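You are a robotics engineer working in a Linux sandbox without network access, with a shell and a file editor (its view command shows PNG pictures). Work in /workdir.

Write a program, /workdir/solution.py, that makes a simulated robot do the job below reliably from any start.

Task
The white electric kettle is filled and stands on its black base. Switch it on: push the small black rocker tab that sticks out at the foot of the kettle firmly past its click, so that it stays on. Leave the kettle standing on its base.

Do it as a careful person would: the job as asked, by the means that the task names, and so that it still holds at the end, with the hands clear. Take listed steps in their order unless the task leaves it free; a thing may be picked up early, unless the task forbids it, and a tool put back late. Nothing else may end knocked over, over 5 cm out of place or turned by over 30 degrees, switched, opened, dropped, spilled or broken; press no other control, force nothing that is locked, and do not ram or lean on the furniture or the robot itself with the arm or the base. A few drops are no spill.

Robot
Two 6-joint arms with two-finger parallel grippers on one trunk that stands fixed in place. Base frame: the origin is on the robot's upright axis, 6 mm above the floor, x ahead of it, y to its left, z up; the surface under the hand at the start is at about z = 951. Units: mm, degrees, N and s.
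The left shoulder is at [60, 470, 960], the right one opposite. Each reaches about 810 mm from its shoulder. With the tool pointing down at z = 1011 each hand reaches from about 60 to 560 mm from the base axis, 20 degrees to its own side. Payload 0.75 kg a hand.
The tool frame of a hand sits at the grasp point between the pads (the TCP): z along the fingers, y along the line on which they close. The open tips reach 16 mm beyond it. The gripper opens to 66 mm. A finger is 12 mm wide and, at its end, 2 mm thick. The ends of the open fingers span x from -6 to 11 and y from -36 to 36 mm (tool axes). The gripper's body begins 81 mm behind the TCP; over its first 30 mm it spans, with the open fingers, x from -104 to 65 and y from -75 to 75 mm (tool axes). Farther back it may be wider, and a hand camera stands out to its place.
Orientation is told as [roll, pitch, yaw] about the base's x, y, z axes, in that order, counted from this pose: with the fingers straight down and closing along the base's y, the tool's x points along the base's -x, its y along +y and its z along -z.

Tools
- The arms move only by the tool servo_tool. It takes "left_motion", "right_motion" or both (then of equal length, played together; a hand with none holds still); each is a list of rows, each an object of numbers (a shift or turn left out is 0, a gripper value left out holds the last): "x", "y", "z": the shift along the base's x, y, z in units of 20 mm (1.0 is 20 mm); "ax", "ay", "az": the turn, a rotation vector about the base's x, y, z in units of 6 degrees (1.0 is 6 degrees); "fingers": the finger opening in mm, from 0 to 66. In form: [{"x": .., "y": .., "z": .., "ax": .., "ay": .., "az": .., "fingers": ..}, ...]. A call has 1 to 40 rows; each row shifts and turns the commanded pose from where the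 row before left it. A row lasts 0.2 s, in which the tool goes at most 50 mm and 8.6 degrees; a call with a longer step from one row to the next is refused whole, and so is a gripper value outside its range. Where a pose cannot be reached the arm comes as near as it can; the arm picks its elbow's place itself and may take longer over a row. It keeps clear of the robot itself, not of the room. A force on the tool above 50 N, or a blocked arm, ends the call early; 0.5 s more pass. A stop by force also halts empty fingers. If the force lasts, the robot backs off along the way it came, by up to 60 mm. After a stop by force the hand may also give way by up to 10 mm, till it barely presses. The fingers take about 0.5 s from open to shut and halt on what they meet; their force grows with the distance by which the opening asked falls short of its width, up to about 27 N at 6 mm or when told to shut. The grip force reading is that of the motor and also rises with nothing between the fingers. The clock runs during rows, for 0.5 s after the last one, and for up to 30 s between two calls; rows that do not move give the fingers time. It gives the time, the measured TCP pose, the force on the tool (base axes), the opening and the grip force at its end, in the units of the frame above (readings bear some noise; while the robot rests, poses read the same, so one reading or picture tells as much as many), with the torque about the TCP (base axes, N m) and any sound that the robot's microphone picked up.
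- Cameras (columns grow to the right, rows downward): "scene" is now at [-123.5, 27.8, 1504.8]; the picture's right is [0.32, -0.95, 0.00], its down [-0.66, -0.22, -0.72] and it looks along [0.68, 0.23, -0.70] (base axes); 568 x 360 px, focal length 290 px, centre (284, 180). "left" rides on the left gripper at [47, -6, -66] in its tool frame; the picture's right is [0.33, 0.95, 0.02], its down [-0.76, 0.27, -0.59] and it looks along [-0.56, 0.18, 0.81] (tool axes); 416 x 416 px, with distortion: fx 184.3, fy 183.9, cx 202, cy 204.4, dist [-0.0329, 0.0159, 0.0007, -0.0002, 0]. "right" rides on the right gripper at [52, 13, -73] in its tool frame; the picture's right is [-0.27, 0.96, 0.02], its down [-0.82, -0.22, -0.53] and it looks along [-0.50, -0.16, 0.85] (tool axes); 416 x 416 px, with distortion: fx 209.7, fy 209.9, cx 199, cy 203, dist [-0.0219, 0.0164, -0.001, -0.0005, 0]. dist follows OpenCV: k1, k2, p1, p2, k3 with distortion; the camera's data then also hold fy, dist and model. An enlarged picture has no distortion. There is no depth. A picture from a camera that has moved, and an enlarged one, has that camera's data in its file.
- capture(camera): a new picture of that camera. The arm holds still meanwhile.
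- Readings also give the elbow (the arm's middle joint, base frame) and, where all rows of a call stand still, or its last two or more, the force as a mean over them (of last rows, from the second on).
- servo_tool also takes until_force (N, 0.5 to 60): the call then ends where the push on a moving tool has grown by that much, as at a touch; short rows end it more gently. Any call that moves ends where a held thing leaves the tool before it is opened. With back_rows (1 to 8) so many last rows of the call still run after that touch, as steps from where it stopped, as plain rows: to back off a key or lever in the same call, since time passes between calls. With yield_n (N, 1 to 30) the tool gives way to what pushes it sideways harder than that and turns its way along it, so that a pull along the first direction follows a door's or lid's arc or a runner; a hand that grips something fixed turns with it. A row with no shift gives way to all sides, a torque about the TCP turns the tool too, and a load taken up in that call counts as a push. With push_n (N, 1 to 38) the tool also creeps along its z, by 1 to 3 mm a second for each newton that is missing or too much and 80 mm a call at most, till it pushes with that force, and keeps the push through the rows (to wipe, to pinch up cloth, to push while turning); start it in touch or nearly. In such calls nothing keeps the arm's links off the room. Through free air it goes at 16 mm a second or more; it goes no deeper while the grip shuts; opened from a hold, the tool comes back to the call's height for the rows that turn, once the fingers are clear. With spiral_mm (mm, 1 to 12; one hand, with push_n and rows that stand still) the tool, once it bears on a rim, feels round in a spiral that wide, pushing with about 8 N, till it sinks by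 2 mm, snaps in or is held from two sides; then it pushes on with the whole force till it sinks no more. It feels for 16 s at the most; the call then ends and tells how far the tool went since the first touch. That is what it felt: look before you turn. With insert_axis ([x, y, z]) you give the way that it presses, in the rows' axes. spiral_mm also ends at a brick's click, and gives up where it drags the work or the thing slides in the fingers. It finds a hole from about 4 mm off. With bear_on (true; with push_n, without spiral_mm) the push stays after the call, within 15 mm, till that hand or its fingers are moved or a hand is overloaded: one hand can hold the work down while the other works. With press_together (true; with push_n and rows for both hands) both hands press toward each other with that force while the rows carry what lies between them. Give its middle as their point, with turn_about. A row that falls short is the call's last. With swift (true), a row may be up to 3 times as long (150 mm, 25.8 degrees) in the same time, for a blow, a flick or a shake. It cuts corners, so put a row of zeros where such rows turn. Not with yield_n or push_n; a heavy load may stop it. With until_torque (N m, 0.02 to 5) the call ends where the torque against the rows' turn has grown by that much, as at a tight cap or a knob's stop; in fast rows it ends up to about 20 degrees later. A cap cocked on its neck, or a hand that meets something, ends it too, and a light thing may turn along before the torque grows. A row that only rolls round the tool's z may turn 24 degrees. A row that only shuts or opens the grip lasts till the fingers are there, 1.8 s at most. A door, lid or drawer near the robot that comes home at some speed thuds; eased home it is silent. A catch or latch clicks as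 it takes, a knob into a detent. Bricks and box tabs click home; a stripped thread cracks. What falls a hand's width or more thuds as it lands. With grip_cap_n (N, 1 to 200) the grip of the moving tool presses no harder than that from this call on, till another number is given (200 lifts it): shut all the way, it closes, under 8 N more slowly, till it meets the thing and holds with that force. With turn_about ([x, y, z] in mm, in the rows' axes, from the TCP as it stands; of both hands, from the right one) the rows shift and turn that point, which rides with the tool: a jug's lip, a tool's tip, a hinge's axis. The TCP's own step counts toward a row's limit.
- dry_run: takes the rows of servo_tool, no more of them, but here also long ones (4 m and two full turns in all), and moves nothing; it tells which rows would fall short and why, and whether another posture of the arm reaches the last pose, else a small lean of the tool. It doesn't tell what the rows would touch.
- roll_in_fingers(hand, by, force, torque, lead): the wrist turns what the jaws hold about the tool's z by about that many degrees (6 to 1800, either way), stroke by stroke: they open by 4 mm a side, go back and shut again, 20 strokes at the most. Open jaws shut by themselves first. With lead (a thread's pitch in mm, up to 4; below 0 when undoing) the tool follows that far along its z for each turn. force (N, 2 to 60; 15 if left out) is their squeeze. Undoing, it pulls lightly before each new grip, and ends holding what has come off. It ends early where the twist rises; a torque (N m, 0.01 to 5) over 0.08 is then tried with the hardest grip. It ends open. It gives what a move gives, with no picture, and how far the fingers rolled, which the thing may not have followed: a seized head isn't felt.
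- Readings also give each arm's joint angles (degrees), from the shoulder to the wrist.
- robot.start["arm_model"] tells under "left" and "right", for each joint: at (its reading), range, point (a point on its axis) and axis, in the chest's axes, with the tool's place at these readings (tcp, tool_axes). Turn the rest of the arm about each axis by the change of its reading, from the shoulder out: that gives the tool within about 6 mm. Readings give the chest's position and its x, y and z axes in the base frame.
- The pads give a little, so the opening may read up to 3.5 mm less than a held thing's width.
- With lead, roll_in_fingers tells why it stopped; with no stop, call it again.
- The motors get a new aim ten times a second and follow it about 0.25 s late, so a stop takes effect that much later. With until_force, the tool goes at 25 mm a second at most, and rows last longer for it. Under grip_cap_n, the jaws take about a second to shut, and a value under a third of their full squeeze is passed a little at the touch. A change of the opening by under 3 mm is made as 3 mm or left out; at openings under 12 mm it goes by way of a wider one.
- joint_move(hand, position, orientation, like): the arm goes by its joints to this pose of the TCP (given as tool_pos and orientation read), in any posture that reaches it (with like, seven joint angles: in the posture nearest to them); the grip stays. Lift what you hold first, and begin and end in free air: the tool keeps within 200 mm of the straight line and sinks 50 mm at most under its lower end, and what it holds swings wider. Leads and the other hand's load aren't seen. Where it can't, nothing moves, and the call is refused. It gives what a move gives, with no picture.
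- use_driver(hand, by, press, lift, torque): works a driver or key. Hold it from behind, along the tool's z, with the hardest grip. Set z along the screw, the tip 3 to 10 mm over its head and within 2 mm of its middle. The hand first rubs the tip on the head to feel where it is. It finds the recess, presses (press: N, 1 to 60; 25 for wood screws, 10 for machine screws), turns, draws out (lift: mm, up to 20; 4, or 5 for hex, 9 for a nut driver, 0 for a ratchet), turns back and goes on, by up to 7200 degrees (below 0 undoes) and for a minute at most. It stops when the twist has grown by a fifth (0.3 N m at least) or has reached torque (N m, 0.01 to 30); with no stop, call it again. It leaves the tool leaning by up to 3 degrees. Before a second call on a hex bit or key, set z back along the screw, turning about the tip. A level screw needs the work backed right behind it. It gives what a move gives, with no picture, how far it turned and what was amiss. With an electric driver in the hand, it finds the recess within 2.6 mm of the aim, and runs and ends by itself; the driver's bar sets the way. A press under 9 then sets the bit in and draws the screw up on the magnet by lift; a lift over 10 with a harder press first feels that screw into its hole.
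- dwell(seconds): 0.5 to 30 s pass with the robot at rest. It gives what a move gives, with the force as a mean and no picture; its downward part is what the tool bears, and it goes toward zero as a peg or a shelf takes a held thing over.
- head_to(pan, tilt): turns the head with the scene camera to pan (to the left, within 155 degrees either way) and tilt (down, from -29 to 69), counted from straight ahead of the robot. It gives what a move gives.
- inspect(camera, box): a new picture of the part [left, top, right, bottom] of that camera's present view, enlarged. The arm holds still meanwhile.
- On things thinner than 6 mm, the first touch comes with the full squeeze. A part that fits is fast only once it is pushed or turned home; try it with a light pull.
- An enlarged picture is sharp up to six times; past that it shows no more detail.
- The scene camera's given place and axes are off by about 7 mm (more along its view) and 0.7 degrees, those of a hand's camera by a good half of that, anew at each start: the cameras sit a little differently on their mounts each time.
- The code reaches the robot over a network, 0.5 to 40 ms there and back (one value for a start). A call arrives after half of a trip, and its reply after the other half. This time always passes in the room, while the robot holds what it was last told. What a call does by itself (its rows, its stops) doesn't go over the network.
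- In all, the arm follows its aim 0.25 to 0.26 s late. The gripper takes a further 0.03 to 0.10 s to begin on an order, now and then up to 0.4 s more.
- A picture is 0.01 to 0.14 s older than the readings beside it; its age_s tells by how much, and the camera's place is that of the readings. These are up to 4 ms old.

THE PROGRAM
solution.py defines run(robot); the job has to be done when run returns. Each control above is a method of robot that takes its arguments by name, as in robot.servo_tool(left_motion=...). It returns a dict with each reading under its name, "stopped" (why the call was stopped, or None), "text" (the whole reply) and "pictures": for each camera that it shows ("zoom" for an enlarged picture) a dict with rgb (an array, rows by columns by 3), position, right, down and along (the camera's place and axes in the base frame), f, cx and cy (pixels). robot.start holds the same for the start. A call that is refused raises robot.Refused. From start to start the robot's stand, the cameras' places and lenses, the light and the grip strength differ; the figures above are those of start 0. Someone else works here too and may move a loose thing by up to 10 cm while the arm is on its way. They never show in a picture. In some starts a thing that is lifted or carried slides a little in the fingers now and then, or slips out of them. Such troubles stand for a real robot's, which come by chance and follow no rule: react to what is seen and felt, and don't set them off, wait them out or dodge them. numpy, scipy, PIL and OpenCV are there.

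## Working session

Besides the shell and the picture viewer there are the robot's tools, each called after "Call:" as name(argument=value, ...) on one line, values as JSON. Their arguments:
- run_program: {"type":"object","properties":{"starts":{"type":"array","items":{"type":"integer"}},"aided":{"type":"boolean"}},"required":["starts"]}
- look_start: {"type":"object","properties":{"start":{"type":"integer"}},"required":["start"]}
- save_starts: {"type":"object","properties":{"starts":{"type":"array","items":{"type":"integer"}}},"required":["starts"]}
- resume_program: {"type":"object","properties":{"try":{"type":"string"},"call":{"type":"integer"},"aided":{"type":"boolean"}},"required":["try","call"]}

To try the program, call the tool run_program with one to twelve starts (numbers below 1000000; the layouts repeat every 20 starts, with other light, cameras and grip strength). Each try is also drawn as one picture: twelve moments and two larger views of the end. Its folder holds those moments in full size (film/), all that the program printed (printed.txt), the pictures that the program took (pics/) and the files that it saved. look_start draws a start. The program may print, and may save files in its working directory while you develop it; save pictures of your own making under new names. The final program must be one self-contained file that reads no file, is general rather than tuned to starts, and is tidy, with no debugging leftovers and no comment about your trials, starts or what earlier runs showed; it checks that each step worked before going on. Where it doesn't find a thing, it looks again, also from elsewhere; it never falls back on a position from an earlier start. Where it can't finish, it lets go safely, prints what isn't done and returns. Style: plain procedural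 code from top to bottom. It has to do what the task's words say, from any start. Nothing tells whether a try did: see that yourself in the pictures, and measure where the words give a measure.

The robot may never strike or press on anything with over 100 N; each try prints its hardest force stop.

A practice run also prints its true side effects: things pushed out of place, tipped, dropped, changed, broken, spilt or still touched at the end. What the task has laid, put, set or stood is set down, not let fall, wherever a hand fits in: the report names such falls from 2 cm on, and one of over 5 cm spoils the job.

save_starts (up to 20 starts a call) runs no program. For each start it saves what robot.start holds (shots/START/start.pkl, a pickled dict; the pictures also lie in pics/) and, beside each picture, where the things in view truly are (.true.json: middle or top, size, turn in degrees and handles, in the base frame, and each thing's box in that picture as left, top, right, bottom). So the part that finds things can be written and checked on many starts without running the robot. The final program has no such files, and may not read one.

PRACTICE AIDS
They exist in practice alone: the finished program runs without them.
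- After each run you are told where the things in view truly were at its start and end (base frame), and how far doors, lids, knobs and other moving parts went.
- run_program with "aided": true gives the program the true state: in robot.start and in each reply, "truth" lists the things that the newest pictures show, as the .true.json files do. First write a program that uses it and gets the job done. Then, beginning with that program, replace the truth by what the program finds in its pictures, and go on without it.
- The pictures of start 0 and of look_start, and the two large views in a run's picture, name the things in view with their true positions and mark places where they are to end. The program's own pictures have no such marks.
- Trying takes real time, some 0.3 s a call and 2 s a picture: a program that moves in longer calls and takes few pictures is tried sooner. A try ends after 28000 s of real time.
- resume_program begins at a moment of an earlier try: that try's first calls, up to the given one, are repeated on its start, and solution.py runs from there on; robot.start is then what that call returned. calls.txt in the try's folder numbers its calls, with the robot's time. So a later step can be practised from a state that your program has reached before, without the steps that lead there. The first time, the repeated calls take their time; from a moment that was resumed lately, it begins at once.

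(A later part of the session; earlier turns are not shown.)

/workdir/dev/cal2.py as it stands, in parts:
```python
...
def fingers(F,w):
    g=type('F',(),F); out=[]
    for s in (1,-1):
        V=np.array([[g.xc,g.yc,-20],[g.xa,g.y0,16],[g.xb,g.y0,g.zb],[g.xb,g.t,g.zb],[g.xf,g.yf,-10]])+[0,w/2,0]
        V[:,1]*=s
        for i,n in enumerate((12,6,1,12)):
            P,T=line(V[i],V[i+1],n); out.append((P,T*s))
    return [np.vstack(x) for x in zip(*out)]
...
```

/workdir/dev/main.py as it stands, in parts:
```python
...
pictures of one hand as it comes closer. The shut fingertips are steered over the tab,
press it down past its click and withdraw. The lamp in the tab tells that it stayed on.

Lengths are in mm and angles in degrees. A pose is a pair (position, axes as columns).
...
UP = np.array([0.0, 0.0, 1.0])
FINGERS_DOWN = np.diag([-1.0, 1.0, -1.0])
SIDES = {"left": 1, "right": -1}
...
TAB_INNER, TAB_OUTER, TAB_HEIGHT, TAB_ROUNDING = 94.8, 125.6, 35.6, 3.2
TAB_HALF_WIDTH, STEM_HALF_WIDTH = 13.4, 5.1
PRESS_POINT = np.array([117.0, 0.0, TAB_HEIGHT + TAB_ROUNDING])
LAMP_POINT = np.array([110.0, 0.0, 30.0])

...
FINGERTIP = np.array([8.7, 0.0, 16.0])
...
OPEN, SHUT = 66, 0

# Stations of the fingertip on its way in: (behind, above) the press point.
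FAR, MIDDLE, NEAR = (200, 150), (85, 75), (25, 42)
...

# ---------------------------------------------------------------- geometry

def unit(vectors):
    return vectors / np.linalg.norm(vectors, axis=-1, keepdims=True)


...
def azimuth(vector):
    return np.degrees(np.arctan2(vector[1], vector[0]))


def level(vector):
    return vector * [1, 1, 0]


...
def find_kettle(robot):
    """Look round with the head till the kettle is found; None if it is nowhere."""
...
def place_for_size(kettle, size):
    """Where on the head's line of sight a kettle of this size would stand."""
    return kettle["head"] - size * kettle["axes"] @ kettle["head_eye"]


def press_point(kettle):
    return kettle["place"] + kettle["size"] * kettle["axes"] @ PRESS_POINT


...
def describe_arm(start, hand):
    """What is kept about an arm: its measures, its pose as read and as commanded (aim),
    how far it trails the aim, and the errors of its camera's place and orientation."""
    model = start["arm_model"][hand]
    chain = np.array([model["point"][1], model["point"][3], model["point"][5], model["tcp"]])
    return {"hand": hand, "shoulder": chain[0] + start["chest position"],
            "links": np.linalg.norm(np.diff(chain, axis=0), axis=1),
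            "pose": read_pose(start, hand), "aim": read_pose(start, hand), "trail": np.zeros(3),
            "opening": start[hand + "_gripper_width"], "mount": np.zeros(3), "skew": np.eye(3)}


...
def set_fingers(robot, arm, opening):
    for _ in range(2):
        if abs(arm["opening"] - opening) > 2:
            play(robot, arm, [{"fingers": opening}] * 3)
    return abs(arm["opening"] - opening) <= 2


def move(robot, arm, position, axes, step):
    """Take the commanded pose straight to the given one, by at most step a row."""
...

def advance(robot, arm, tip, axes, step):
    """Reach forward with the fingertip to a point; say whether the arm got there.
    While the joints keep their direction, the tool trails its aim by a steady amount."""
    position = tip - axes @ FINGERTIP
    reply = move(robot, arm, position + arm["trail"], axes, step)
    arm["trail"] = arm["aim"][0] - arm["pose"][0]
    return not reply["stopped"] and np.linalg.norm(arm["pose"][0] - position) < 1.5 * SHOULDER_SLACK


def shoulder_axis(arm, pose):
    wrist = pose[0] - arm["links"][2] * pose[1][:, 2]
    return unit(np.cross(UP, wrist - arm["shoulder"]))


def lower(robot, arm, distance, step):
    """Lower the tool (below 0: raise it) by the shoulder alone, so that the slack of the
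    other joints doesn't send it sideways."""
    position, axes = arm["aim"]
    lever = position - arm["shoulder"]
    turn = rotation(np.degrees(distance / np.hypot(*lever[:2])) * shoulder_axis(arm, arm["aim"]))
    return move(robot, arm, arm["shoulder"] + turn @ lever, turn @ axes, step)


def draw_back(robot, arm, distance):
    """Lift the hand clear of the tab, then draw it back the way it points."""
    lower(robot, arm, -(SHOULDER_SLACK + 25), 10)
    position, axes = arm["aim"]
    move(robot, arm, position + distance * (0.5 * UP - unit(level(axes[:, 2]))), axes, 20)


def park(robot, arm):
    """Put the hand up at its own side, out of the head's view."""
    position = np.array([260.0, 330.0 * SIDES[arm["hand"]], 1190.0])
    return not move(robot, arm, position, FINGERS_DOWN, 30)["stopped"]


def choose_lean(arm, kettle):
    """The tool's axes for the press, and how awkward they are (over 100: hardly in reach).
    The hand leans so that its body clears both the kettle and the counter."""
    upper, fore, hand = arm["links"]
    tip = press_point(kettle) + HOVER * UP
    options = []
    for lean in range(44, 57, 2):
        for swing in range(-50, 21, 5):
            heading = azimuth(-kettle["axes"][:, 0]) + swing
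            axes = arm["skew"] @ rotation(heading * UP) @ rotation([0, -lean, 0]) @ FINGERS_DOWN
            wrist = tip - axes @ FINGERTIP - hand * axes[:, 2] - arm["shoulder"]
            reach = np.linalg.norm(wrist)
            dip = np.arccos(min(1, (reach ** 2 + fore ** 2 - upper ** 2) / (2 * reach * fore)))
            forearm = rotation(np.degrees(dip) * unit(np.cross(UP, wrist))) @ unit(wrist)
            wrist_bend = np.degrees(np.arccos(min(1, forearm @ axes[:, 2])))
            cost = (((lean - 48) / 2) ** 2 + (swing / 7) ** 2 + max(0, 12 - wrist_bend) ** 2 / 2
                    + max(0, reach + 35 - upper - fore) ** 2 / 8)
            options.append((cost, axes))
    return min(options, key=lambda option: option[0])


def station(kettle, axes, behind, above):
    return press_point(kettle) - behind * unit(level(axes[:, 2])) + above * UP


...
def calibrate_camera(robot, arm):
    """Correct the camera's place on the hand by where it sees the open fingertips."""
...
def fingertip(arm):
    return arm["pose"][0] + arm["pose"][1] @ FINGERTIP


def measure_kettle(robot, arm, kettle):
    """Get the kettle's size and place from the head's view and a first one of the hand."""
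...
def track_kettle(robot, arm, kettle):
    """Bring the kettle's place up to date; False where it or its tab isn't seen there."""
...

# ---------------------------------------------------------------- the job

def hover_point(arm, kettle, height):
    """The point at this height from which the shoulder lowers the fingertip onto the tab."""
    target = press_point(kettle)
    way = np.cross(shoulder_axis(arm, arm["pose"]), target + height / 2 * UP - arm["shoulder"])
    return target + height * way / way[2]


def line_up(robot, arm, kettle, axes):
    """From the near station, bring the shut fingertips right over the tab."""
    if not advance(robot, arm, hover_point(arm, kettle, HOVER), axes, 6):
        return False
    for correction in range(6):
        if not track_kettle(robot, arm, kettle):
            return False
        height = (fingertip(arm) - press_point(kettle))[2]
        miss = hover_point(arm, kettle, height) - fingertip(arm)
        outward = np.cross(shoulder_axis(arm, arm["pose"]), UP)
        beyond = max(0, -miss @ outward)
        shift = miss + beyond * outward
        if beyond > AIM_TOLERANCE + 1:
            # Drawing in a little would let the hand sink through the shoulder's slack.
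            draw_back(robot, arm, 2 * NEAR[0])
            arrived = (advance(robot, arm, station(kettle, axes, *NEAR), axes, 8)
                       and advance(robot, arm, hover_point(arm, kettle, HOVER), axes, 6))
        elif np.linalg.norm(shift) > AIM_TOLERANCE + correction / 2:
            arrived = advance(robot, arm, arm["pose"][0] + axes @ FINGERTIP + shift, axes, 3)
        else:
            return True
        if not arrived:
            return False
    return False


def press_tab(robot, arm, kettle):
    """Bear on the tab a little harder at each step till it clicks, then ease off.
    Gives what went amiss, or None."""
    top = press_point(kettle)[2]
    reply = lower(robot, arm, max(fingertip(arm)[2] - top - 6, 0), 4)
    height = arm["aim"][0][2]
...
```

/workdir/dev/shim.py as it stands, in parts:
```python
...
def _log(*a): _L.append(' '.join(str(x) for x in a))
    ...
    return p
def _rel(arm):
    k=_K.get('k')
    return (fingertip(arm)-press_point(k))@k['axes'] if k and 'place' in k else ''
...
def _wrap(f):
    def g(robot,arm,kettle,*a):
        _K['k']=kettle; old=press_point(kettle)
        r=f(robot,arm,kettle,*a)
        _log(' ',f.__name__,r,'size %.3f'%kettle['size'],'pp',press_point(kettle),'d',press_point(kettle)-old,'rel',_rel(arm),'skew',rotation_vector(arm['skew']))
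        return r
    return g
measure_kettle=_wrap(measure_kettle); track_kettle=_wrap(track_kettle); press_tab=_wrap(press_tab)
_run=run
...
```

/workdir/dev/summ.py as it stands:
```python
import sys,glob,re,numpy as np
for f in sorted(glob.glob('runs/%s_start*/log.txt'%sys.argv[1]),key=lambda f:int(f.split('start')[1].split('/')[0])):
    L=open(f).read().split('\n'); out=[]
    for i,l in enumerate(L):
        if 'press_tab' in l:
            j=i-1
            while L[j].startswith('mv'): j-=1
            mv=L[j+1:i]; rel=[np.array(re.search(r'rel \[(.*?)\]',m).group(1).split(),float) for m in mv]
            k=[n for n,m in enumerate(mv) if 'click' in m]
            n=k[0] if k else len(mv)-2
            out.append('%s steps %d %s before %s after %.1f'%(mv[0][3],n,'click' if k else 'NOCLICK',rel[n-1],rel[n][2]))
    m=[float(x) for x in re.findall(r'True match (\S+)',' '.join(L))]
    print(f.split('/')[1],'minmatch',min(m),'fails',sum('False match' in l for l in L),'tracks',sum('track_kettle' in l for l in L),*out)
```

Call:
run_program(starts=[201,202,203,204,205,206,207,208,209,210,211,212])

```text
start 201: the program ran to its end; ended at 36 s after 28 calls; force stops 0; side effects: none; picture: runs/013_start201/film.png
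truly, at the start (base frame, mm): kettle switch middle [577.0, -27.0, 986.0], turned to 0.0 degrees (shut 0.0, open 14.0); dish brush middle [318.0, -580.0, 965.0], turned -108.0 degrees
truly, at the end (base frame, mm): kettle switch middle [578.0, -26.0, 976.0], turned to 14.0 degrees (shut 0.0, open 14.0); dish brush middle [318.0, -580.0, 965.0], turned -108.0 degrees; tea towel middle [414.0, -55.0, 949.0], its own corners [[288.0, -225.0, 947.0], [293.0, -223.0, 949.0], [292.0, -216.0, 950.0], [292.0, -211.0, 952.0]], 26% lying open
truly, parts that move: kettle switch turns from 0 (shut) to 14 (open) degrees: 0 at the start, 0 to 14 on the way, 14 at the end; kettle lid turns from 0 (shut) to 82 (open) degrees: -0 at the start, -0 to -0 on the way, -0 at the end; food waste caddy lid turns from 0 (shut) to 108 (open) degrees: -0 at the start, -0 to -0 on the way, -0 at the end; wall cupboard light button slides from 0 (shut) to 2 (open) mm: -0 at the start, -0 to -0 on the way, -0 at the end; food waste caddy handle turns from -94 (shut) to 94 (open) degrees: -94 at the start, -94 to -94 on the way, -94 at the end
The kettle is on: its lamp is lit and it stands on its base.

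start 202: the program ran to its end; ended at 41 s after 32 calls; force stops 0; side effects: none; picture: runs/013_start202/film.png
truly, at the start (base frame, mm): kettle switch middle [514.0, -39.0, 913.0], turned to 0.0 degrees (shut 0.0, open 14.0); tea towel middle [363.0, -58.0, 880.0], its own corners [[241.0, -208.0, 878.0], [246.0, -207.0, 880.0], [245.0, -200.0, 881.0], [246.0, -195.0, 883.0]], 26% lying open; kettle lid middle [610.0, 2.0, 1082.0], turned to -0.0 degrees (shut 0.0, open 82.0); food waste caddy lid middle [642.0, -308.0, 1078.0], turned to -0.0 degrees (shut 0.0, open 108.0); kettle middle [607.0, -24.0, 986.0], turned -95.0 degrees; food waste caddy middle [643.0, -309.0, 974.0], turned -129.0 degrees; kettle base middle [610.0, 6.0, 888.0], turned -95.0 degrees
truly, at the end (base frame, mm): kettle switch middle [515.0, -39.0, 904.0], turned to 14.0 degrees (shut 0.0, open 14.0); dish brush middle [246.0, -556.0, 896.0], turned -91.0 degrees; food waste caddy lid middle [642.0, -308.0, 1078.0], turned to -0.0 degrees (shut 0.0, open 108.0); tea towel middle [363.0, -58.0, 880.0], its own corners [[241.0, -208.0, 878.0], [246.0, -207.0, 880.0], [245.0, -200.0, 881.0], [246.0, -195.0, 883.0]], 26% lying open; food waste caddy middle [643.0, -309.0, 974.0], turned -129.0 degrees
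truly, parts that move: kettle switch turns from 0 (shut) to 14 (open) degrees: 0 at the start, 0 to 14 on the way, 14 at the end; kettle lid turns from 0 (shut) to 82 (open) degrees: -0 at the start, -0 to -0 on the way, -0 at the end; food waste caddy lid turns from 0 (shut) to 108 (open) degrees: -0 at the start, -0 to -0 on the way, -0 at the end; food waste caddy handle turns from -94 (shut) to 94 (open) degrees: -94 at the start, -94 to -94 on the way, -94 at the end
The kettle is on: its lamp is lit and it stands on its base.

start 203: the program ran to its end; ended at 40 s after 30 calls; force stops 0; side effects: none; picture: runs/013_start203/film.png
truly, at the start (base frame, mm): kettle switch middle [577.0, -5.0, 927.0], turned to 0.0 degrees (shut 0.0, open 14.0); tea towel middle [426.0, -40.0, 892.0], its own corners [[319.0, -205.0, 890.0], [323.0, -203.0, 892.0], [322.0, -197.0, 893.0], [322.0, -192.0, 896.0]], 26% lying open; kettle lid middle [670.0, 48.0, 1099.0], turned to -0.0 degrees (shut 0.0, open 82.0); kettle middle [670.0, 21.0, 1001.0], turned -89.0 degrees
truly, at the end (base frame, mm): kettle switch middle [578.0, -4.0, 917.0], turned to 14.0 degrees (shut 0.0, open 14.0); dish brush middle [363.0, -531.0, 909.0], turned -100.0 degrees; tea towel middle [426.0, -40.0, 892.0], its own corners [[319.0, -205.0, 890.0], [323.0, -203.0, 892.0], [322.0, -197.0, 893.0], [322.0, -192.0, 896.0]], 26% lying open
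truly, parts that move: kettle switch turns from 0 (shut) to 14 (open) degrees: 0 at the start, 0 to 14 on the way, 14 at the end; kettle lid turns from 0 (shut) to 82 (open) degrees: -0 at the start, -0 to -0 on the way, -0 at the end; food waste caddy lid turns from 0 (shut) to 108 (open) degrees: -0 at the start, -0 to -0 on the way, -0 at the end; food waste caddy handle turns from -94 (shut) to 94 (open) degrees: -94 at the start, -94 to -94 on the way, -94 at the end; wall cupboard light button slides from 0 (shut) to 2 (open) mm: -0 at the start, -0 to -0 on the way, -0 at the end
The kettle is on: its lamp is lit and it stands on its base.

start 204: the program ran to its end; ended at 40 s after 31 calls; force stops 0; side effects: none; picture: runs/013_start204/film.png
truly, at the start (base frame, mm): kettle switch middle [533.0, -132.0, 880.0], turned to 0.0 degrees (shut 0.0, open 14.0); tea towel middle [388.0, -149.0, 847.0], its own corners [[270.0, -293.0, 846.0], [275.0, -292.0, 847.0], [274.0, -286.0, 849.0], [275.0, -282.0, 851.0]], 26% lying open; kettle lid middle [626.0, -92.0, 1043.0], turned to -0.0 degrees (shut 0.0, open 82.0); kettle middle [623.0, -117.0, 950.0], turned -95.0 degrees; food waste caddy lid middle [654.0, -392.0, 1020.0], turned to -0.0 degrees (shut 0.0, open 108.0); kettle base middle [626.0, -88.0, 856.0], turned -95.0 degrees; food waste caddy middle [655.0, -392.0, 929.0], turned -80.0 degrees
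truly, at the end (base frame, mm): kettle switch middle [534.0, -131.0, 871.0], turned to 14.0 degrees (shut 0.0, open 14.0); tea towel middle [388.0, -149.0, 847.0], its own corners [[270.0, -293.0, 846.0], [275.0, -292.0, 847.0], [274.0, -286.0, 849.0], [275.0, -282.0, 851.0]], 26% lying open; food waste caddy lid middle [654.0, -392.0, 1020.0], turned to -0.0 degrees (shut 0.0, open 108.0); dish brush middle [275.0, -602.0, 863.0], turned -95.0 degrees
truly, parts that move: kettle switch turns from 0 (shut) to 14 (open) degrees: 0 at the start, 0 to 14 on the way, 14 at the end; kettle lid turns from 0 (shut) to 82 (open) degrees: -0 at the start, -0 to -0 on the way, -0 at the end; food waste caddy lid turns from 0 (shut) to 108 (open) degrees: -0 at the start, -0 to -0 on the way, -0 at the end; food waste caddy handle turns from -94 (shut) to 94 (open) degrees: -94 at the start, -94 to -94 on the way, -94 at the end; wall cupboard light button slides from 0 (shut) to 2 (open) mm: -0 at the start, -0 to -0 on the way, -0 at the end
The kettle is on: its lamp is lit and it stands on its base.

start 205: the program ran to its end; ended at 41 s after 31 calls; force stops 0; side effects: none; picture: runs/013_start205/film.png
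truly, at the start (base frame, mm): kettle switch middle [549.0, -96.0, 904.0], turned to 0.0 degrees (shut 0.0, open 14.0); tea towel middle [400.0, -109.0, 871.0], its own corners [[275.0, -254.0, 869.0], [279.0, -253.0, 871.0], [279.0, -246.0, 872.0], [280.0, -242.0, 874.0]], 26% lying open; food waste caddy lid middle [645.0, -335.0, 1066.0], turned to -0.0 degrees (shut 0.0, open 108.0); kettle lid middle [646.0, -57.0, 1071.0], turned to -0.0 degrees (shut 0.0, open 82.0); kettle middle [642.0, -83.0, 976.0], turned -97.0 degrees; food waste caddy middle [646.0, -335.0, 963.0], turned -90.0 degrees
truly, at the end (base frame, mm): kettle switch middle [550.0, -95.0, 895.0], turned to 14.0 degrees (shut 0.0, open 14.0); food waste caddy lid middle [645.0, -335.0, 1066.0], turned to -0.0 degrees (shut 0.0, open 108.0); tea towel middle [400.0, -109.0, 871.0], its own corners [[275.0, -254.0, 869.0], [279.0, -253.0, 871.0], [279.0, -246.0, 872.0], [280.0, -242.0, 874.0]], 26% lying open; dish brush middle [287.0, -597.0, 888.0], turned -112.0 degrees; food waste caddy middle [646.0, -335.0, 963.0], turned -90.0 degrees
truly, parts that move: kettle switch turns from 0 (shut) to 14 (open) degrees: 0 at the start, 0 to 14 on the way, 14 at the end; food waste caddy lid turns from 0 (shut) to 108 (open) degrees: -0 at the start, -0 to -0 on the way, -0 at the end; kettle lid turns from 0 (shut) to 82 (open) degrees: -0 at the start, -0 to -0 on the way, -0 at the end; food waste caddy handle turns from -94 (shut) to 94 (open) degrees: -94 at the start, -94 to -94 on the way, -94 at the end; wall cupboard light button slides from 0 (shut) to 2 (open) mm: -0 at the start, -0 to -0 on the way, -0 at the end
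The kettle is on: its lamp is lit and it stands on its base.

start 206: the program ran to its end; ended at 41 s after 31 calls; force stops 0; side effects: none; picture: runs/013_start206/film.png
truly, at the start (base frame, mm): kettle switch middle [574.0, 36.0, 987.0], turned to 0.0 degrees (shut 0.0, open 14.0); dish brush middle [419.0, -541.0, 969.0], turned -135.0 degrees
truly, at the end (base frame, mm): kettle switch middle [575.0, 36.0, 977.0], turned to 14.0 degrees (shut 0.0, open 14.0); dish brush middle [419.0, -541.0, 969.0], turned -135.0 degrees; tea towel middle [414.0, -6.0, 950.0], its own corners [[303.0, -185.0, 949.0], [308.0, -183.0, 950.0], [306.0, -176.0, 952.0], [306.0, -171.0, 954.0]], 26% lying open
truly, parts that move: kettle switch turns from 0 (shut) to 14 (open) degrees: 0 at the start, 0 to 14 on the way, 14 at the end; kettle lid turns from 0 (shut) to 82 (open) degrees: -0 at the start, -0 to -0 on the way, -0 at the end; food waste caddy lid turns from 0 (shut) to 108 (open) degrees: -0 at the start, -0 to -0 on the way, -0 at the end; food waste caddy handle turns from -94 (shut) to 94 (open) degrees: -94 at the start, -94 to -94 on the way, -94 at the end; wall cupboard light button slides from 0 (shut) to 2 (open) mm: -0 at the start, -0 to -0 on the way, -0 at the end
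The kettle is on: its lamp is lit and it stands on its base.

start 207: the program ran to its end; ended at 62 s after 49 calls; force stops 1, the hardest at 50 N; side effects: none; picture: runs/013_start207/film.png
truly, at the start (base frame, mm): kettle switch middle [574.0, 36.0, 1015.0], turned to 0.0 degrees (shut 0.0, open 14.0); dish brush middle [420.0, -552.0, 995.0], turned -115.0 degrees
truly, at the end (base frame, mm): kettle switch middle [575.0, 36.0, 1005.0], turned to 14.0 degrees (shut 0.0, open 14.0); dish brush middle [420.0, -552.0, 995.0], turned -115.0 degrees; tea towel middle [413.0, -12.0, 977.0], its own corners [[306.0, -199.0, 975.0], [311.0, -197.0, 977.0], [310.0, -190.0, 979.0], [309.0, -185.0, 981.0]], 26% lying open
truly, parts that move: kettle switch turns from 0 (shut) to 14 (open) degrees: 0 at the start, 0 to 14 on the way, 14 at the end; kettle lid turns from 0 (shut) to 82 (open) degrees: -0 at the start, -0 to -0 on the way, -0 at the end; food waste caddy lid turns from 0 (shut) to 108 (open) degrees: -0 at the start, -0 to -0 on the way, -0 at the end; food waste caddy handle turns from -94 (shut) to 94 (open) degrees: -94 at the start, -94 to -94 on the way, -94 at the end
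The kettle is on: its lamp is lit and it stands on its base.

start 208: the program ran to its end; ended at 45 s after 35 calls; force stops 0; side effects: none; picture: runs/013_start208/film.png
truly, at the start (base frame, mm): kettle switch middle [583.0, -11.0, 929.0], turned to 0.0 degrees (shut 0.0, open 14.0); tea towel middle [436.0, -56.0, 895.0], its own corners [[339.0, -227.0, 893.0], [343.0, -225.0, 895.0], [341.0, -218.0, 896.0], [341.0, -214.0, 898.0]], 26% lying open; kettle lid middle [673.0, 47.0, 1101.0], turned to -0.0 degrees (shut 0.0, open 82.0); food waste caddy lid middle [725.0, -281.0, 1078.0], turned to -0.0 degrees (shut 0.0, open 108.0)
truly, at the end (base frame, mm): kettle switch middle [584.0, -11.0, 920.0], turned to 14.0 degrees (shut 0.0, open 14.0); tea towel middle [436.0, -56.0, 895.0], its own corners [[339.0, -227.0, 893.0], [343.0, -225.0, 895.0], [341.0, -218.0, 896.0], [341.0, -214.0, 898.0]], 26% lying open; dish brush middle [406.0, -610.0, 910.0], turned -95.0 degrees
truly, parts that move: kettle switch turns from 0 (shut) to 14 (open) degrees: 0 at the start, 0 to 14 on the way, 14 at the end; kettle lid turns from 0 (shut) to 82 (open) degrees: -0 at the start, -0 to -0 on the way, -0 at the end; food waste caddy lid turns from 0 (shut) to 108 (open) degrees: -0 at the start, -0 to -0 on the way, -0 at the end; food waste caddy handle turns from -94 (shut) to 94 (open) degrees: -94 at the start, -94 to -94 on the way, -94 at the end; wall cupboard light button slides from 0 (shut) to 2 (open) mm: -0 at the start, -0 to -0 on the way, -0 at the end
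The kettle is on: its lamp is lit and it stands on its base.

start 209: the program ran to its end; ended at 36 s after 28 calls; force stops 0; side effects: none; picture: runs/013_start209/film.png
truly, at the start (base frame, mm): kettle switch middle [572.0, -106.0, 987.0], turned to 0.0 degrees (shut 0.0, open 14.0); dish brush middle [277.0, -656.0, 968.0], turned -85.0 degrees; tea towel middle [409.0, -129.0, 950.0], its own corners [[280.0, -294.0, 949.0], [285.0, -293.0, 950.0], [284.0, -286.0, 952.0], [285.0, -281.0, 954.0]], 26% lying open; food waste caddy lid middle [724.0, -413.0, 1160.0], turned to -0.0 degrees (shut 0.0, open 108.0); food waste caddy middle [725.0, -413.0, 1050.0], turned -64.0 degrees
truly, at the end (base frame, mm): kettle switch middle [573.0, -106.0, 977.0], turned to 14.0 degrees (shut 0.0, open 14.0); tea towel middle [409.0, -129.0, 950.0], its own corners [[280.0, -294.0, 949.0], [285.0, -293.0, 950.0], [284.0, -286.0, 952.0], [285.0, -281.0, 954.0]], 26% lying open; dish brush middle [277.0, -656.0, 968.0], turned -85.0 degrees
truly, parts that move: kettle switch turns from 0 (shut) to 14 (open) degrees: 0 at the start, 0 to 14 on the way, 14 at the end; food waste caddy lid turns from 0 (shut) to 108 (open) degrees: -0 at the start, -0 to -0 on the way, -0 at the end; kettle lid turns from 0 (shut) to 82 (open) degrees: -0 at the start, -0 to -0 on the way, -0 at the end; wall cupboard light button slides from 0 (shut) to 2 (open) mm: -0 at the start, -0 to -0 on the way, -0 at the end; food waste caddy handle turns from -94 (shut) to 94 (open) degrees: -94 at the start, -94 to -94 on the way, -94 at the end
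The kettle is on: its lamp is lit and it stands on its base.

start 210: the program ran to its end; ended at 38 s after 29 calls; force stops 0; side effects: none; picture: runs/013_start210/film.png
truly, at the start (base frame, mm): kettle switch middle [501.0, 9.0, 980.0], turned to 0.0 degrees (shut 0.0, open 14.0); dish brush middle [309.0, -614.0, 961.0], turned -90.0 degrees; food waste caddy lid middle [697.0, -255.0, 1143.0], turned to -0.0 degrees (shut 0.0, open 108.0)
truly, at the end (base frame, mm): kettle switch middle [502.0, 10.0, 970.0], turned to 14.0 degrees (shut 0.0, open 14.0); tea towel middle [345.0, -38.0, 944.0], its own corners [[243.0, -219.0, 942.0], [248.0, -217.0, 944.0], [246.0, -210.0, 945.0], [246.0, -205.0, 947.0]], 26% lying open; dish brush middle [309.0, -614.0, 961.0], turned -90.0 degrees; food waste caddy lid middle [697.0, -255.0, 1143.0], turned to -0.0 degrees (shut 0.0, open 108.0)
truly, parts that move: kettle switch turns from 0 (shut) to 14 (open) degrees: 0 at the start, 0 to 14 on the way, 14 at the end; food waste caddy lid turns from 0 (shut) to 108 (open) degrees: -0 at the start, -0 to -0 on the way, -0 at the end; kettle lid turns from 0 (shut) to 82 (open) degrees: -0 at the start, -0 to -0 on the way, -0 at the end; wall cupboard light button slides from 0 (shut) to 2 (open) mm: -0 at the start, -0 to -0 on the way, -0 at the end; food waste caddy handle turns from -94 (shut) to 94 (open) degrees: -94 at the start, -94 to -94 on the way, -94 at the end
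The kettle is on: its lamp is lit and it stands on its base.

start 211: the program ran to its end; ended at 40 s after 31 calls; force stops 0; side effects: none; picture: runs/013_start211/film.png
truly, at the start (base frame, mm): kettle switch middle [571.0, -54.0, 1002.0], turned to 0.0 degrees (shut 0.0, open 14.0); dish brush middle [326.0, -623.0, 983.0], turned -116.0 degrees; food waste caddy lid middle [710.0, -372.0, 1176.0], turned to -0.0 degrees (shut 0.0, open 108.0); food waste caddy middle [711.0, -372.0, 1065.0], turned -128.0 degrees; tea towel middle [405.0, -82.0, 964.0], its own corners [[277.0, -255.0, 962.0], [282.0, -254.0, 964.0], [281.0, -247.0, 965.0], [281.0, -241.0, 968.0]], 26% lying open
truly, at the end (base frame, mm): kettle switch middle [572.0, -53.0, 992.0], turned to 14.0 degrees (shut 0.0, open 14.0); tea towel middle [405.0, -82.0, 964.0], its own corners [[277.0, -255.0, 962.0], [282.0, -254.0, 964.0], [281.0, -247.0, 965.0], [281.0, -241.0, 968.0]], 26% lying open; dish brush middle [326.0, -623.0, 983.0], turned -116.0 degrees; food waste caddy lid middle [710.0, -372.0, 1176.0], turned to -0.0 degrees (shut 0.0, open 108.0)
truly, parts that move: kettle switch turns from 0 (shut) to 14 (open) degrees: 0 at the start, 0 to 14 on the way, 14 at the end; food waste caddy lid turns from 0 (shut) to 108 (open) degrees: -0 at the start, -0 to -0 on the way, -0 at the end; kettle lid turns from 0 (shut) to 82 (open) degrees: -0 at the start, -0 to -0 on the way, -0 at the end; wall cupboard light button slides from 0 (shut) to 2 (open) mm: -0 at the start, -0 to -0 on the way, -0 at the end; food waste caddy handle turns from -94 (shut) to 94 (open) degrees: -94 at the start, -94 to -94 on the way, -94 at the end
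The kettle is on: its lamp is lit and it stands on its base.

start 212: the program ran to its end; ended at 43 s after 33 calls; force stops 0; side effects: none; picture: runs/013_start212/film.png
truly, at the start (base frame, mm): kettle switch middle [547.0, -27.0, 891.0], turned to 0.0 degrees (shut 0.0, open 14.0); tea towel middle [399.0, -47.0, 858.0], its own corners [[281.0, -196.0, 856.0], [285.0, -195.0, 857.0], [284.0, -188.0, 859.0], [285.0, -184.0, 861.0]], 26% lying open; kettle lid middle [642.0, 15.0, 1057.0], turned to -0.0 degrees (shut 0.0, open 82.0); kettle middle [640.0, -11.0, 962.0], turned -94.0 degrees
truly, at the end (base frame, mm): kettle switch middle [548.0, -27.0, 882.0], turned to 14.0 degrees (shut 0.0, open 14.0); dish brush middle [308.0, -515.0, 872.0], turned -117.0 degrees; tea towel middle [399.0, -47.0, 858.0], its own corners [[281.0, -196.0, 856.0], [285.0, -195.0, 857.0], [284.0, -188.0, 859.0], [285.0, -184.0, 861.0]], 26% lying open
truly, parts that move: kettle switch turns from 0 (shut) to 14 (open) degrees: 0 at the start, 0 to 14 on the way, 14 at the end; kettle lid turns from 0 (shut) to 82 (open) degrees: -0 at the start, -0 to -0 on the way, -0 at the end; food waste caddy lid turns from 0 (shut) to 108 (open) degrees: -0 at the start, -0 to -0 on the way, -0 at the end; food waste caddy handle turns from -94 (shut) to 94 (open) degrees: -94 at the start, -94 to -94 on the way, -94 at the end
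The kettle is on: its lamp is lit and it stands on its base.
```

```bash
cd /workdir && python3 dev/summ.py 013
```

```text
013_start201 minmatch 0.84 fails 0 tracks 3 r steps 4 click before [-2.3  0.7 -1.9] after -5.9
013_start202 minmatch 0.89 fails 0 tracks 3 r steps 6 click before [-1.9 -0.1  0.6] after -6.7
013_start203 minmatch 0.88 fails 0 tracks 3 r steps 5 click before [-1.6 -0.1  2.3] after -7.4
013_start204 minmatch 0.91 fails 0 tracks 3 r steps 5 click before [-1.6 -0.5 -3. ] after -4.3
013_start205 minmatch 0.93 fails 0 tracks 3 r steps 5 click before [-1.6  0.5 -1.8] after -6.3
013_start206 minmatch 0.87 fails 0 tracks 3 r steps 8 click before [-3.8  1.4  1.4] after -7.2
013_start207 minmatch 0.82 fails 0 tracks 3 r steps 26 click before [-9.1  1.1  0.2] after -8.7
013_start208 minmatch 0.9 fails 0 tracks 3 r steps 10 click before [-3.7  0.4  0.6] after -9.0
013_start209 minmatch 0.87 fails 0 tracks 3 r steps 5 click before [-1.5 -0.9  2.3] after -7.4
013_start210 minmatch 0.92 fails 0 tracks 3 r steps 5 click before [-1.7  0.1  1.9] after -5.5
013_start211 minmatch 0.79 fails 0 tracks 3 r steps 7 click before [-2.7 -0.4  3.3] after -5.9
013_start212 minmatch 0.89 fails 0 tracks 3 r steps 8 click before [-3.1  0.   1.7] after -7.7
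```

```bash
cd /workdir && grep -A34 "fit 5" runs/013_start207/log.txt | cut -c1-250; cat dev/kin.py | head -40
```

```text
   fit 5 kettle_outline True match 0.82 tab 1.00 lit False
  track_kettle True size 1.062 pp [ 574.3   23.1 1014.7] d [ 0.1 -0.3  0.1] rel [ 1.3  1.2 19.5] skew [ 3.5  5.3 -1.9]
mv r 18.6 rel [0.1 0.7 9.6] F [-4.6, -2.3, 2.6] q [42.8 41.9 45.1  4.5 39.6] 
mv r 19.8 rel [-0.3  2.   3.9] F [-17.1, -15.7, -4.0] q [42.8 42.3 45.1  4.  39.7] 
mv r 20.9 rel [-0.6  2.   1. ] F [-24.6, -23.0, -7.0] q [42.8 42.6 44.8  4.  40. ] 
mv r 22.0 rel [-0.6  2.   1. ] F [-7.6, -7.3, 2.7] q [42.8 42.6 44.8  4.  40. ] 
mv r 23.2 rel [-0.9  1.9  1. ] F [-6.4, -4.8, 3.0] q [42.8 42.7 44.8  4.  39.9] 
mv r 24.3 rel [-1.8  1.4  1. ] F [-1.4, -1.5, 6.5] q [42.8 42.8 44.8  4.1 39.6] 
mv r 25.5 rel [-1.8  1.4  0.9] F [-11.3, -9.0, 3.8] q [42.8 42.8 44.8  4.1 39.6] 
mv r 26.6 rel [-2.2  1.5  0.8] F [-20.6, -18.7, -1.2] q [42.8 42.9 44.7  4.1 39.5] 
mv r 27.7 rel [-2.8  1.3  0.6] F [-16.3, -14.5, 3.7] q [42.8 43.  44.5  4.1 39.5] 
mv r 28.9 rel [-4.   1.2  0.9] F [0.7, 0.3, 10.2] q [42.8 43.1 44.5  4.1 39.1] 
mv r 30.0 rel [-4.1  1.2  0.8] F [-13.0, -11.6, 5.7] q [42.8 43.2 44.3  4.  39.2] 
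mv r 31.2 rel [-4.5  0.7  0.6] F [-19.6, -16.5, 3.1] q [42.8 43.3 44.2  4.2 39.2] 
mv r 32.3 rel [-4.7  0.6  0.5] F [-18.8, -15.4, 5.7] q [42.8 43.4 44.1  4.3 39.2] 
mv r 33.5 rel [-5.1  1.2  0.4] F [2.4, 2.0, 15.2] q [42.7 43.4 44.1  4.4 39. ] 
mv r 34.6 rel [-5.5  1.2  0.3] F [-18.7, -18.0, 5.9] q [42.8 43.5 43.8  4.3 39.2] 
mv r 35.7 rel [-5.5  1.2  0.3] F [-9.0, -6.6, 13.3] q [42.8 43.6 43.8  4.3 39.2] 
mv r 36.9 rel [-6.7  0.7  0.5] F [8.5, 8.1, 20.6] q [42.8 43.7 43.8  4.3 38.7] 
mv r 38.0 rel [-6.5  1.2  0.4] F [-4.5, -4.5, 16.0] q [42.8 43.7 43.8  4.1 38.9] 
mv r 39.1 rel [-7.5  1.2  0.2] F [-21.6, -17.1, 9.3] q [42.8 43.9 43.3  4.2 39. ] 
mv r 40.3 rel [-7.7  1.1  0.2] F [7.6, 9.3, 23.9] q [42.8 44.  43.3  4.2 38.9] 
mv r 41.4 rel [-7.8  1.   0.2] F [-21.3, -17.1, 11.3] q [42.8 44.  43.3  4.3 38.8] 
mv r 42.6 rel [-7.8  0.9  0.2] F [-3.4, -1.0, 21.6] q [42.8 44.  43.3  4.3 38.8] 
mv r 43.7 rel [-8.2  1.3  0.3] F [-2.9, -1.7, 21.3] q [42.8 44.  43.3  4.1 38.7] 
mv r 44.9 rel [-8.2  1.3  0.3] F [-7.7, -5.8, 20.6] q [42.8 44.  43.3  4.1 38.7] 
mv r 46.0 rel [-9.1  1.1  0.2] F [13.1, 13.5, 30.1] q [42.8 44.  43.6  4.2 38. ] 
mv r 47.1 rel [-9.1  1.1  0.2] F [2.8, 3.7, 26.7] q [42.8 44.  43.6  4.2 38. ] 
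mv r 48.7 rel [-7.8 -0.1 -8.7] F [0.5, -0.1, 1.3] q [42.8 44.6 43.5  4.3 38.8] stopped in row 3 (right hand): the force on the tool passed its limit at 50 N (the readings are from after the stop); the commanded pose is now the measured one heard: cli
mv r 50.4 rel [-7.6  0.3 -8.8] F [11.3, 10.6, -3.3] q [42.8 44.6 43.5  4.4 39. ]  stops so far: 1, the hardest at 50 N
  press_tab None size 1.062 pp [ 574.3   23.1 1014.7] d [0. 0. 0.] rel [-7.6  0.3 -8.8] skew [ 3.5  5.3 -1.9]
mv r 52.4 rel [-3.9  2.7 48.2] F [-3.0, -3.4, -10.0] q [42.8 40.7 42.2  3.7 39.5]  stops so far: 1, the hardest at 50 N
mv r 54.7 rel [131.4  28.8 137.5] F [15.1, 15.0, 5.1] q [41.8  7.6 78.4  6.  35.1]  stops so far: 1, the hardest at 50 N
mv r 58.5 rel [460.  111.3 172.8] F [9.8, 7.9, 10.6] q [ 35.8 -14.7  77.3  -1.1 117. ]  stops so far: 1, the hardest at 50 N
   fit 6 kettle_outline True match 0.90 tab 0.31 lit True
import numpy as np
from scipy.spatial.transform import Rotation as Rot
R0=np.diag([-1.,1,-1])
J=[0,1,3,4,5,6]
def model(s,h):
    m=s['arm_model'][h]; A=np.array(s['chest axes']).T; o=np.array(s['chest position'])
    return dict(at=np.array(m['at'])[J],point=np.array(m['point'])[J]@A.T+o,axis=np.array(m['axis'])[J]@A.T,tcp=A@m['tcp']+o,R=Rot.from_matrix(A@np.array(m['tool_axes']).T).as_matrix(),range=np.array(m['range'])[J])
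def fk(m,q):
    R=np.eye(3);t=np.zeros(3);ax=[];pt=[]
    Ts=Rot.from_rotvec(m['axis']*np.radians(q-m['at'])[:,None]).as_matrix()
    for a,p,T in zip(m['axis'],m['point'],Ts):
        ax.append(R@a);pt.append(R@p+t)
        t=t+R@(p-T@p);R=R@T
    P=R@m['tcp']+t
    ax=np.array(ax)
    return P,R@m['R'],np.vstack([np.radians(np.cross(ax,P-pt)).T,ax.T])
def ik(m,P,R,q):
    q=np.array(q,float)
    for i in range(100):
        p,r,Jc=fk(m,q)
        e=np.r_[P-p,Rot.from_matrix(R@r.T).as_rotvec(degrees=True)]
        if np.abs(e).max()<1e-3:break
        d=Jc.T@np.linalg.solve(Jc@Jc.T+1e-4*np.eye(6),e)
        q=np.clip(q+d*min(1,10/np.abs(d).max()),*m['range'].T)
    return q
```

```bash
cd /workdir && cp dev/main.py dev/main_onehand.py && python3 - <<'EOF'
s=open('dev/main.py').read()

s=s.replace('''press it down past its click and withdraw. The lamp in the tab tells that it stayed on.
''','''press it down past its click and withdraw. Where the tab resists a light push, the other
hand steadies the kettle for a firm one. The lamp in the tab tells that it stayed on.
''')
s=s.replace('''PRESS_POINT = np.array([117.0, 0.0, TAB_HEIGHT + TAB_ROUNDING])
''','')
a=s.index('# Stations of the fingertip'); b=s.index('# ---------------------------------------------------------------- geometry')
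s=s[:a]+'''# Where the fingertip goes on the kettle, from which side and at what lean the hand comes,
# and the stations (behind, above the point) at which it looks on its way in.
TAB = {"point": np.array([117.0, 0.0, TAB_HEIGHT + TAB_ROUNDING]), "side": 0, "lean": 48,
       "stations": ((200, 150), (85, 75), (25, 42))}
FLANK = {"point": np.array([45.5, -54.0, 140.0]), "side": -85, "lean": 66,
         "stations": ((210, 30), (130, 15))}

HOVER = 20.0
AIM_TOLERANCE = 3.0
SHOULDER_SLACK = 30.0
MIN_MATCH = 0.6

# The soft arm bears down with about 1 N for every 3 mm that its aim lies too low.
# A light push can't tilt the kettle. The tab clicks before it is down by CLICK_DEPTH.
LIGHT_PUSH, FIRM_PUSH = 42.0, 110.0
CLICK_DEPTH = 7.0
NO_CLICK = "the tab did not click"


'''+s[b:]
s=s.replace('''def press_point(kettle):
    return kettle["place"] + kettle["size"] * kettle["axes"] @ PRESS_POINT
''','''def goal_point(kettle, goal):
    return kettle["place"] + kettle["size"] * kettle["axes"] @ goal["point"]
''')
s=s.replace('''def lower(robot, arm, distance, step):''','''def lower(robot, arm, distance, step, shift=0.0):''')
s=s.replace('''arm["shoulder"] + turn @ lever, turn @ axes, step)''','''arm["shoulder"] + turn @ lever + shift, turn @ axes, step)''')
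s=s.replace('''def choose_lean(arm, kettle):
    """The tool's axes for the press, and how awkward they are (over 100: hardly in reach).''','''def choose_lean(arm, kettle, goal):
    """How awkward the goal is (over 100: hardly in reach), and the tool's axes for it.''')
s=s.replace('''    tip = press_point(kettle) + HOVER * UP
    options = []
    for lean in range(44, 57, 2):''','''    tip = goal_point(kettle, goal) + HOVER * UP
    options = []
    for lean in range(goal["lean"] - 4, goal["lean"] + 9, 2):''')
s=s.replace('''azimuth(-kettle["axes"][:, 0]) + swing''','''azimuth(-kettle["axes"][:, 0]) + goal["side"] + swing''')
s=s.replace('''            cost = (((lean - 48) / 2) ** 2 + (swing / 7) ** 2 + max(0, 12 - wrist_bend) ** 2 / 2
''','''            cost = (((lean - goal["lean"]) / 2) ** 2 + (swing / 7) ** 2
                    + max(0, 12 - wrist_bend) ** 2 / 2
''')
s=s.replace('''def station(kettle, axes, behind, above):
    return press_point(kettle) - behind * unit(level(axes[:, 2])) + above * UP
''','''def station(arm, kettle, goal, behind, above):
    return goal_point(kettle, goal) - behind * unit(level(arm["axes"][:, 2])) + above * UP
''')
s=s.replace('''def advance(robot, arm, tip, axes, step):''','''def advance(robot, arm, tip, step):''')
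s=s.replace('''    position = tip - axes @ FINGERTIP
    reply = move(robot, arm, position + arm["trail"], axes, step)''','''    position = tip - arm["axes"] @ FINGERTIP
    reply = move(robot, arm, position + arm["trail"], arm["axes"], step)''')
s=s.replace('''    """What is kept about an arm: its measures, its pose as read and as commanded (aim),
    how far it trails the aim, and the errors of its camera's place and orientation."""''','''    """What is kept about an arm: its measures, its pose as read and as commanded (aim),
    how far it trails the aim, the tool's axes for its goal, and the errors of its camera's
    place (mount) and orientation (skew)."""''')
s=s.replace('''            "opening": start[hand + "_gripper_width"], "mount": np.zeros(3), "skew": np.eye(3)}''','''            "opening": start[hand + "_gripper_width"], "axes": FINGERS_DOWN,
            "mount": np.zeros(3), "skew": np.eye(3)}''')
a=s.index('# ---------------------------------------------------------------- the job')
s=s[:a]+'''# ---------------------------------------------------------------- the job
# The steps give what went amiss, or None.

def approach(robot, arm, kettle, goal):
    """Go from station to station with the kettle in sight, and shut the fingers."""
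    if not set_fingers(robot, arm, OPEN):
        return "the fingers did not open"
    calibrated = calibrate_camera(robot, arm)
    first, *others = goal["stations"]
    _, arm["axes"] = choose_lean(arm, kettle, goal)
    if not advance(robot, arm, station(arm, kettle, goal, *first), 30):
        return "the arm was held up on its way"
    if not (calibrated or calibrate_camera(robot, arm)):
        return "the hand's camera did not see the fingertips"
    if not measure_kettle(robot, arm, kettle):
        return "the kettle is not where the head saw it"
    awkwardness, arm["axes"] = choose_lean(arm, kettle, goal)
    if awkwardness > 130:
        return "the kettle is out of the arm's reach"
    for behind, above in others:
        if not advance(robot, arm, station(arm, kettle, goal, behind, above), 12):
            return "the arm was held up on its way"
        if not track_kettle(robot, arm, kettle):
            return "the hand's camera lost sight of the kettle"
    return None if set_fingers(robot, arm, SHUT) else "the fingers did not shut"


def steady_kettle(robot, arm, kettle):
    """Set the fingertips by the kettle's flank, so that it can't tilt toward the tab."""
    for behind in (40, 15, 0):
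        if not advance(robot, arm, station(arm, kettle, FLANK, behind, 0), 3 + behind / 4):
            return "the arm was held up on its way"
    for _ in range(3):
        miss = level(goal_point(kettle, FLANK) - fingertip(arm))
        if miss @ unit(level(kettle["place"] - fingertip(arm))) < AIM_TOLERANCE:
            return None
        advance(robot, arm, fingertip(arm) + miss, 3)
    return "the fingertips did not get to the kettle's flank"


def hover_point(arm, kettle, height):
    """The point at this height from which the shoulder lowers the fingertip onto the tab."""
    target = goal_point(kettle, TAB)
    way = np.cross(shoulder_axis(arm, arm["pose"]), target + height / 2 * UP - arm["shoulder"])
    return target + height * way / way[2]


def line_up(robot, arm, kettle):
    """From the last station, bring the fingertips right over the tab."""
    arrived = advance(robot, arm, hover_point(arm, kettle, HOVER), 6)
    for correction in range(6):
        if not (arrived and track_kettle(robot, arm, kettle)):
            break
        height = (fingertip(arm) - goal_point(kettle, TAB))[2]
        miss = hover_point(arm, kettle, height) - fingertip(arm)
        outward = np.cross(shoulder_axis(arm, arm["pose"]), UP)
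        beyond = max(0, -miss @ outward)
        shift = miss + beyond * outward
        if beyond > AIM_TOLERANCE + 1:
            # Drawing in a little would let the hand sink through the shoulder's slack.
            draw_back(robot, arm, 50)
            arrived = (advance(robot, arm, station(arm, kettle, TAB, *TAB["stations"][-1]), 8)
                       and advance(robot, arm, hover_point(arm, kettle, HOVER), 6))
        elif np.linalg.norm(shift) > AIM_TOLERANCE + correction / 2:
            arrived = advance(robot, arm, arm["pose"][0] + arm["axes"] @ FINGERTIP + shift, 3)
        else:
            return None
    return "the fingertips could not be brought over the tab"


def press_tab(robot, arm, kettle, push):
    """Bear on the tab a little harder at each step till it clicks, then ease off."""
    target, outward = goal_point(kettle, TAB), kettle["axes"][:, 0]
    reply = lower(robot, arm, max(fingertip(arm)[2] - target[2] - 6, 0), 4)
    height = arm["aim"][0][2]
    while "click" not in reply["text"]:
        miss = target - fingertip(arm)
        if reply["stopped"] or miss[2] > CLICK_DEPTH or height - arm["aim"][0][2] > push:
            break
        # Under load the fingertips creep toward the hinge, where they have less leverage.
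        reply = lower(robot, arm, 3, 2, 0.5 * outward if miss @ outward > 2.5 else 0.0)
    clicked = "click" in reply["text"]
    if clicked and fingertip(arm)[2] > target[2] - CLICK_DEPTH:
        lower(robot, arm, 4, 2)
    lower(robot, arm, min(arm["aim"][0][2] - height, 0), 5)
    return None if clicked else NO_CLICK


def switch_on(robot, arm, kettle, push):
    """One go at the tab, which ends with the hand put away."""
    amiss = (approach(robot, arm, kettle, TAB) or line_up(robot, arm, kettle)
             or press_tab(robot, arm, kettle, push))
    withdraw(robot, arm, kettle)
    return amiss


def switch_on_steadied(robot, left, right, kettle):
    """A firm go by the right hand, while the left one steadies the side with no handle."""
    amiss = (approach(robot, left, kettle, FLANK) or steady_kettle(robot, left, kettle)
             or switch_on(robot, right, kettle, FIRM_PUSH))
    withdraw(robot, left, kettle)
    return amiss


def run(robot):
    arms = [describe_arm(robot.start, hand) for hand in SIDES]
    for arm in arms:
        if abs(arm["pose"][0][1]) < 300:
            park(robot, arm)

    size, stiff = 1.0, False
    kettle = find_kettle(robot)
    for _ in range(5):
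        if kettle is None or kettle["lit"]:
            break
        kettle.update(size=size, place=place_for_size(kettle, size))
        if stiff:
            amiss = switch_on_steadied(robot, *arms, kettle)
        else:
            arm = min(arms, key=lambda candidate: choose_lean(candidate, kettle, TAB)[0])
            amiss = switch_on(robot, arm, kettle, LIGHT_PUSH)
        if amiss:
            print(f"Looking again, since {amiss}.")
        size, stiff = kettle["size"], stiff or amiss == NO_CLICK
        kettle = find_kettle(robot)

    if kettle is None:
        print("Not done: the kettle is not seen standing on its base.")
    elif kettle["lit"]:
        print("The kettle is on: its lamp is lit and it stands on its base.")
    else:
        print("Not done: the kettle's lamp is not lit.")
'''
s=s.replace('''def choose_lean(''','''def withdraw(robot, arm, kettle):
    if np.linalg.norm(level(fingertip(arm) - kettle["place"])) < 240:
        draw_back(robot, arm, 140)
    park(robot, arm)


def choose_lean(''')
open('dev/main.py','w').write(s)
t=open('dev/shim.py').read()
t=t.replace("def _rel(arm):","def press_point(k): return goal_point(k,_K.get('g',TAB))\n_ap=approach\ndef approach(robot,arm,kettle,goal):\n    _K['g']=goal; _K['k']=kettle; r=_ap(robot,arm,kettle,goal); _log(' approach',r,'cost %.0f'%choose_lean(arm,kettle,goal)[0],'side %.0f lean %.0f'%(azimuth(-arm['axes'][:,2]@kettle['axes']),np.degrees(np.arccos(-arm['axes'][2,2])))); return r\ndef _rel(arm):")
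t=t.replace("press_tab=_wrap(press_tab)","press_tab=_wrap(press_tab); steady_kettle=_wrap(steady_kettle)")
open('dev/shim.py','w').write(t)
EOF
grep -n "press_point\|NEAR\|FAR" dev/main.py; cat dev/main.py dev/shim.py > solution.py; python3 -c "import solution"
```

```text
230:    profile = cv2.remap(image, grid, None, cv2.INTER_LINEAR, borderMode=cv2.BORDER_REPLICATE)
```

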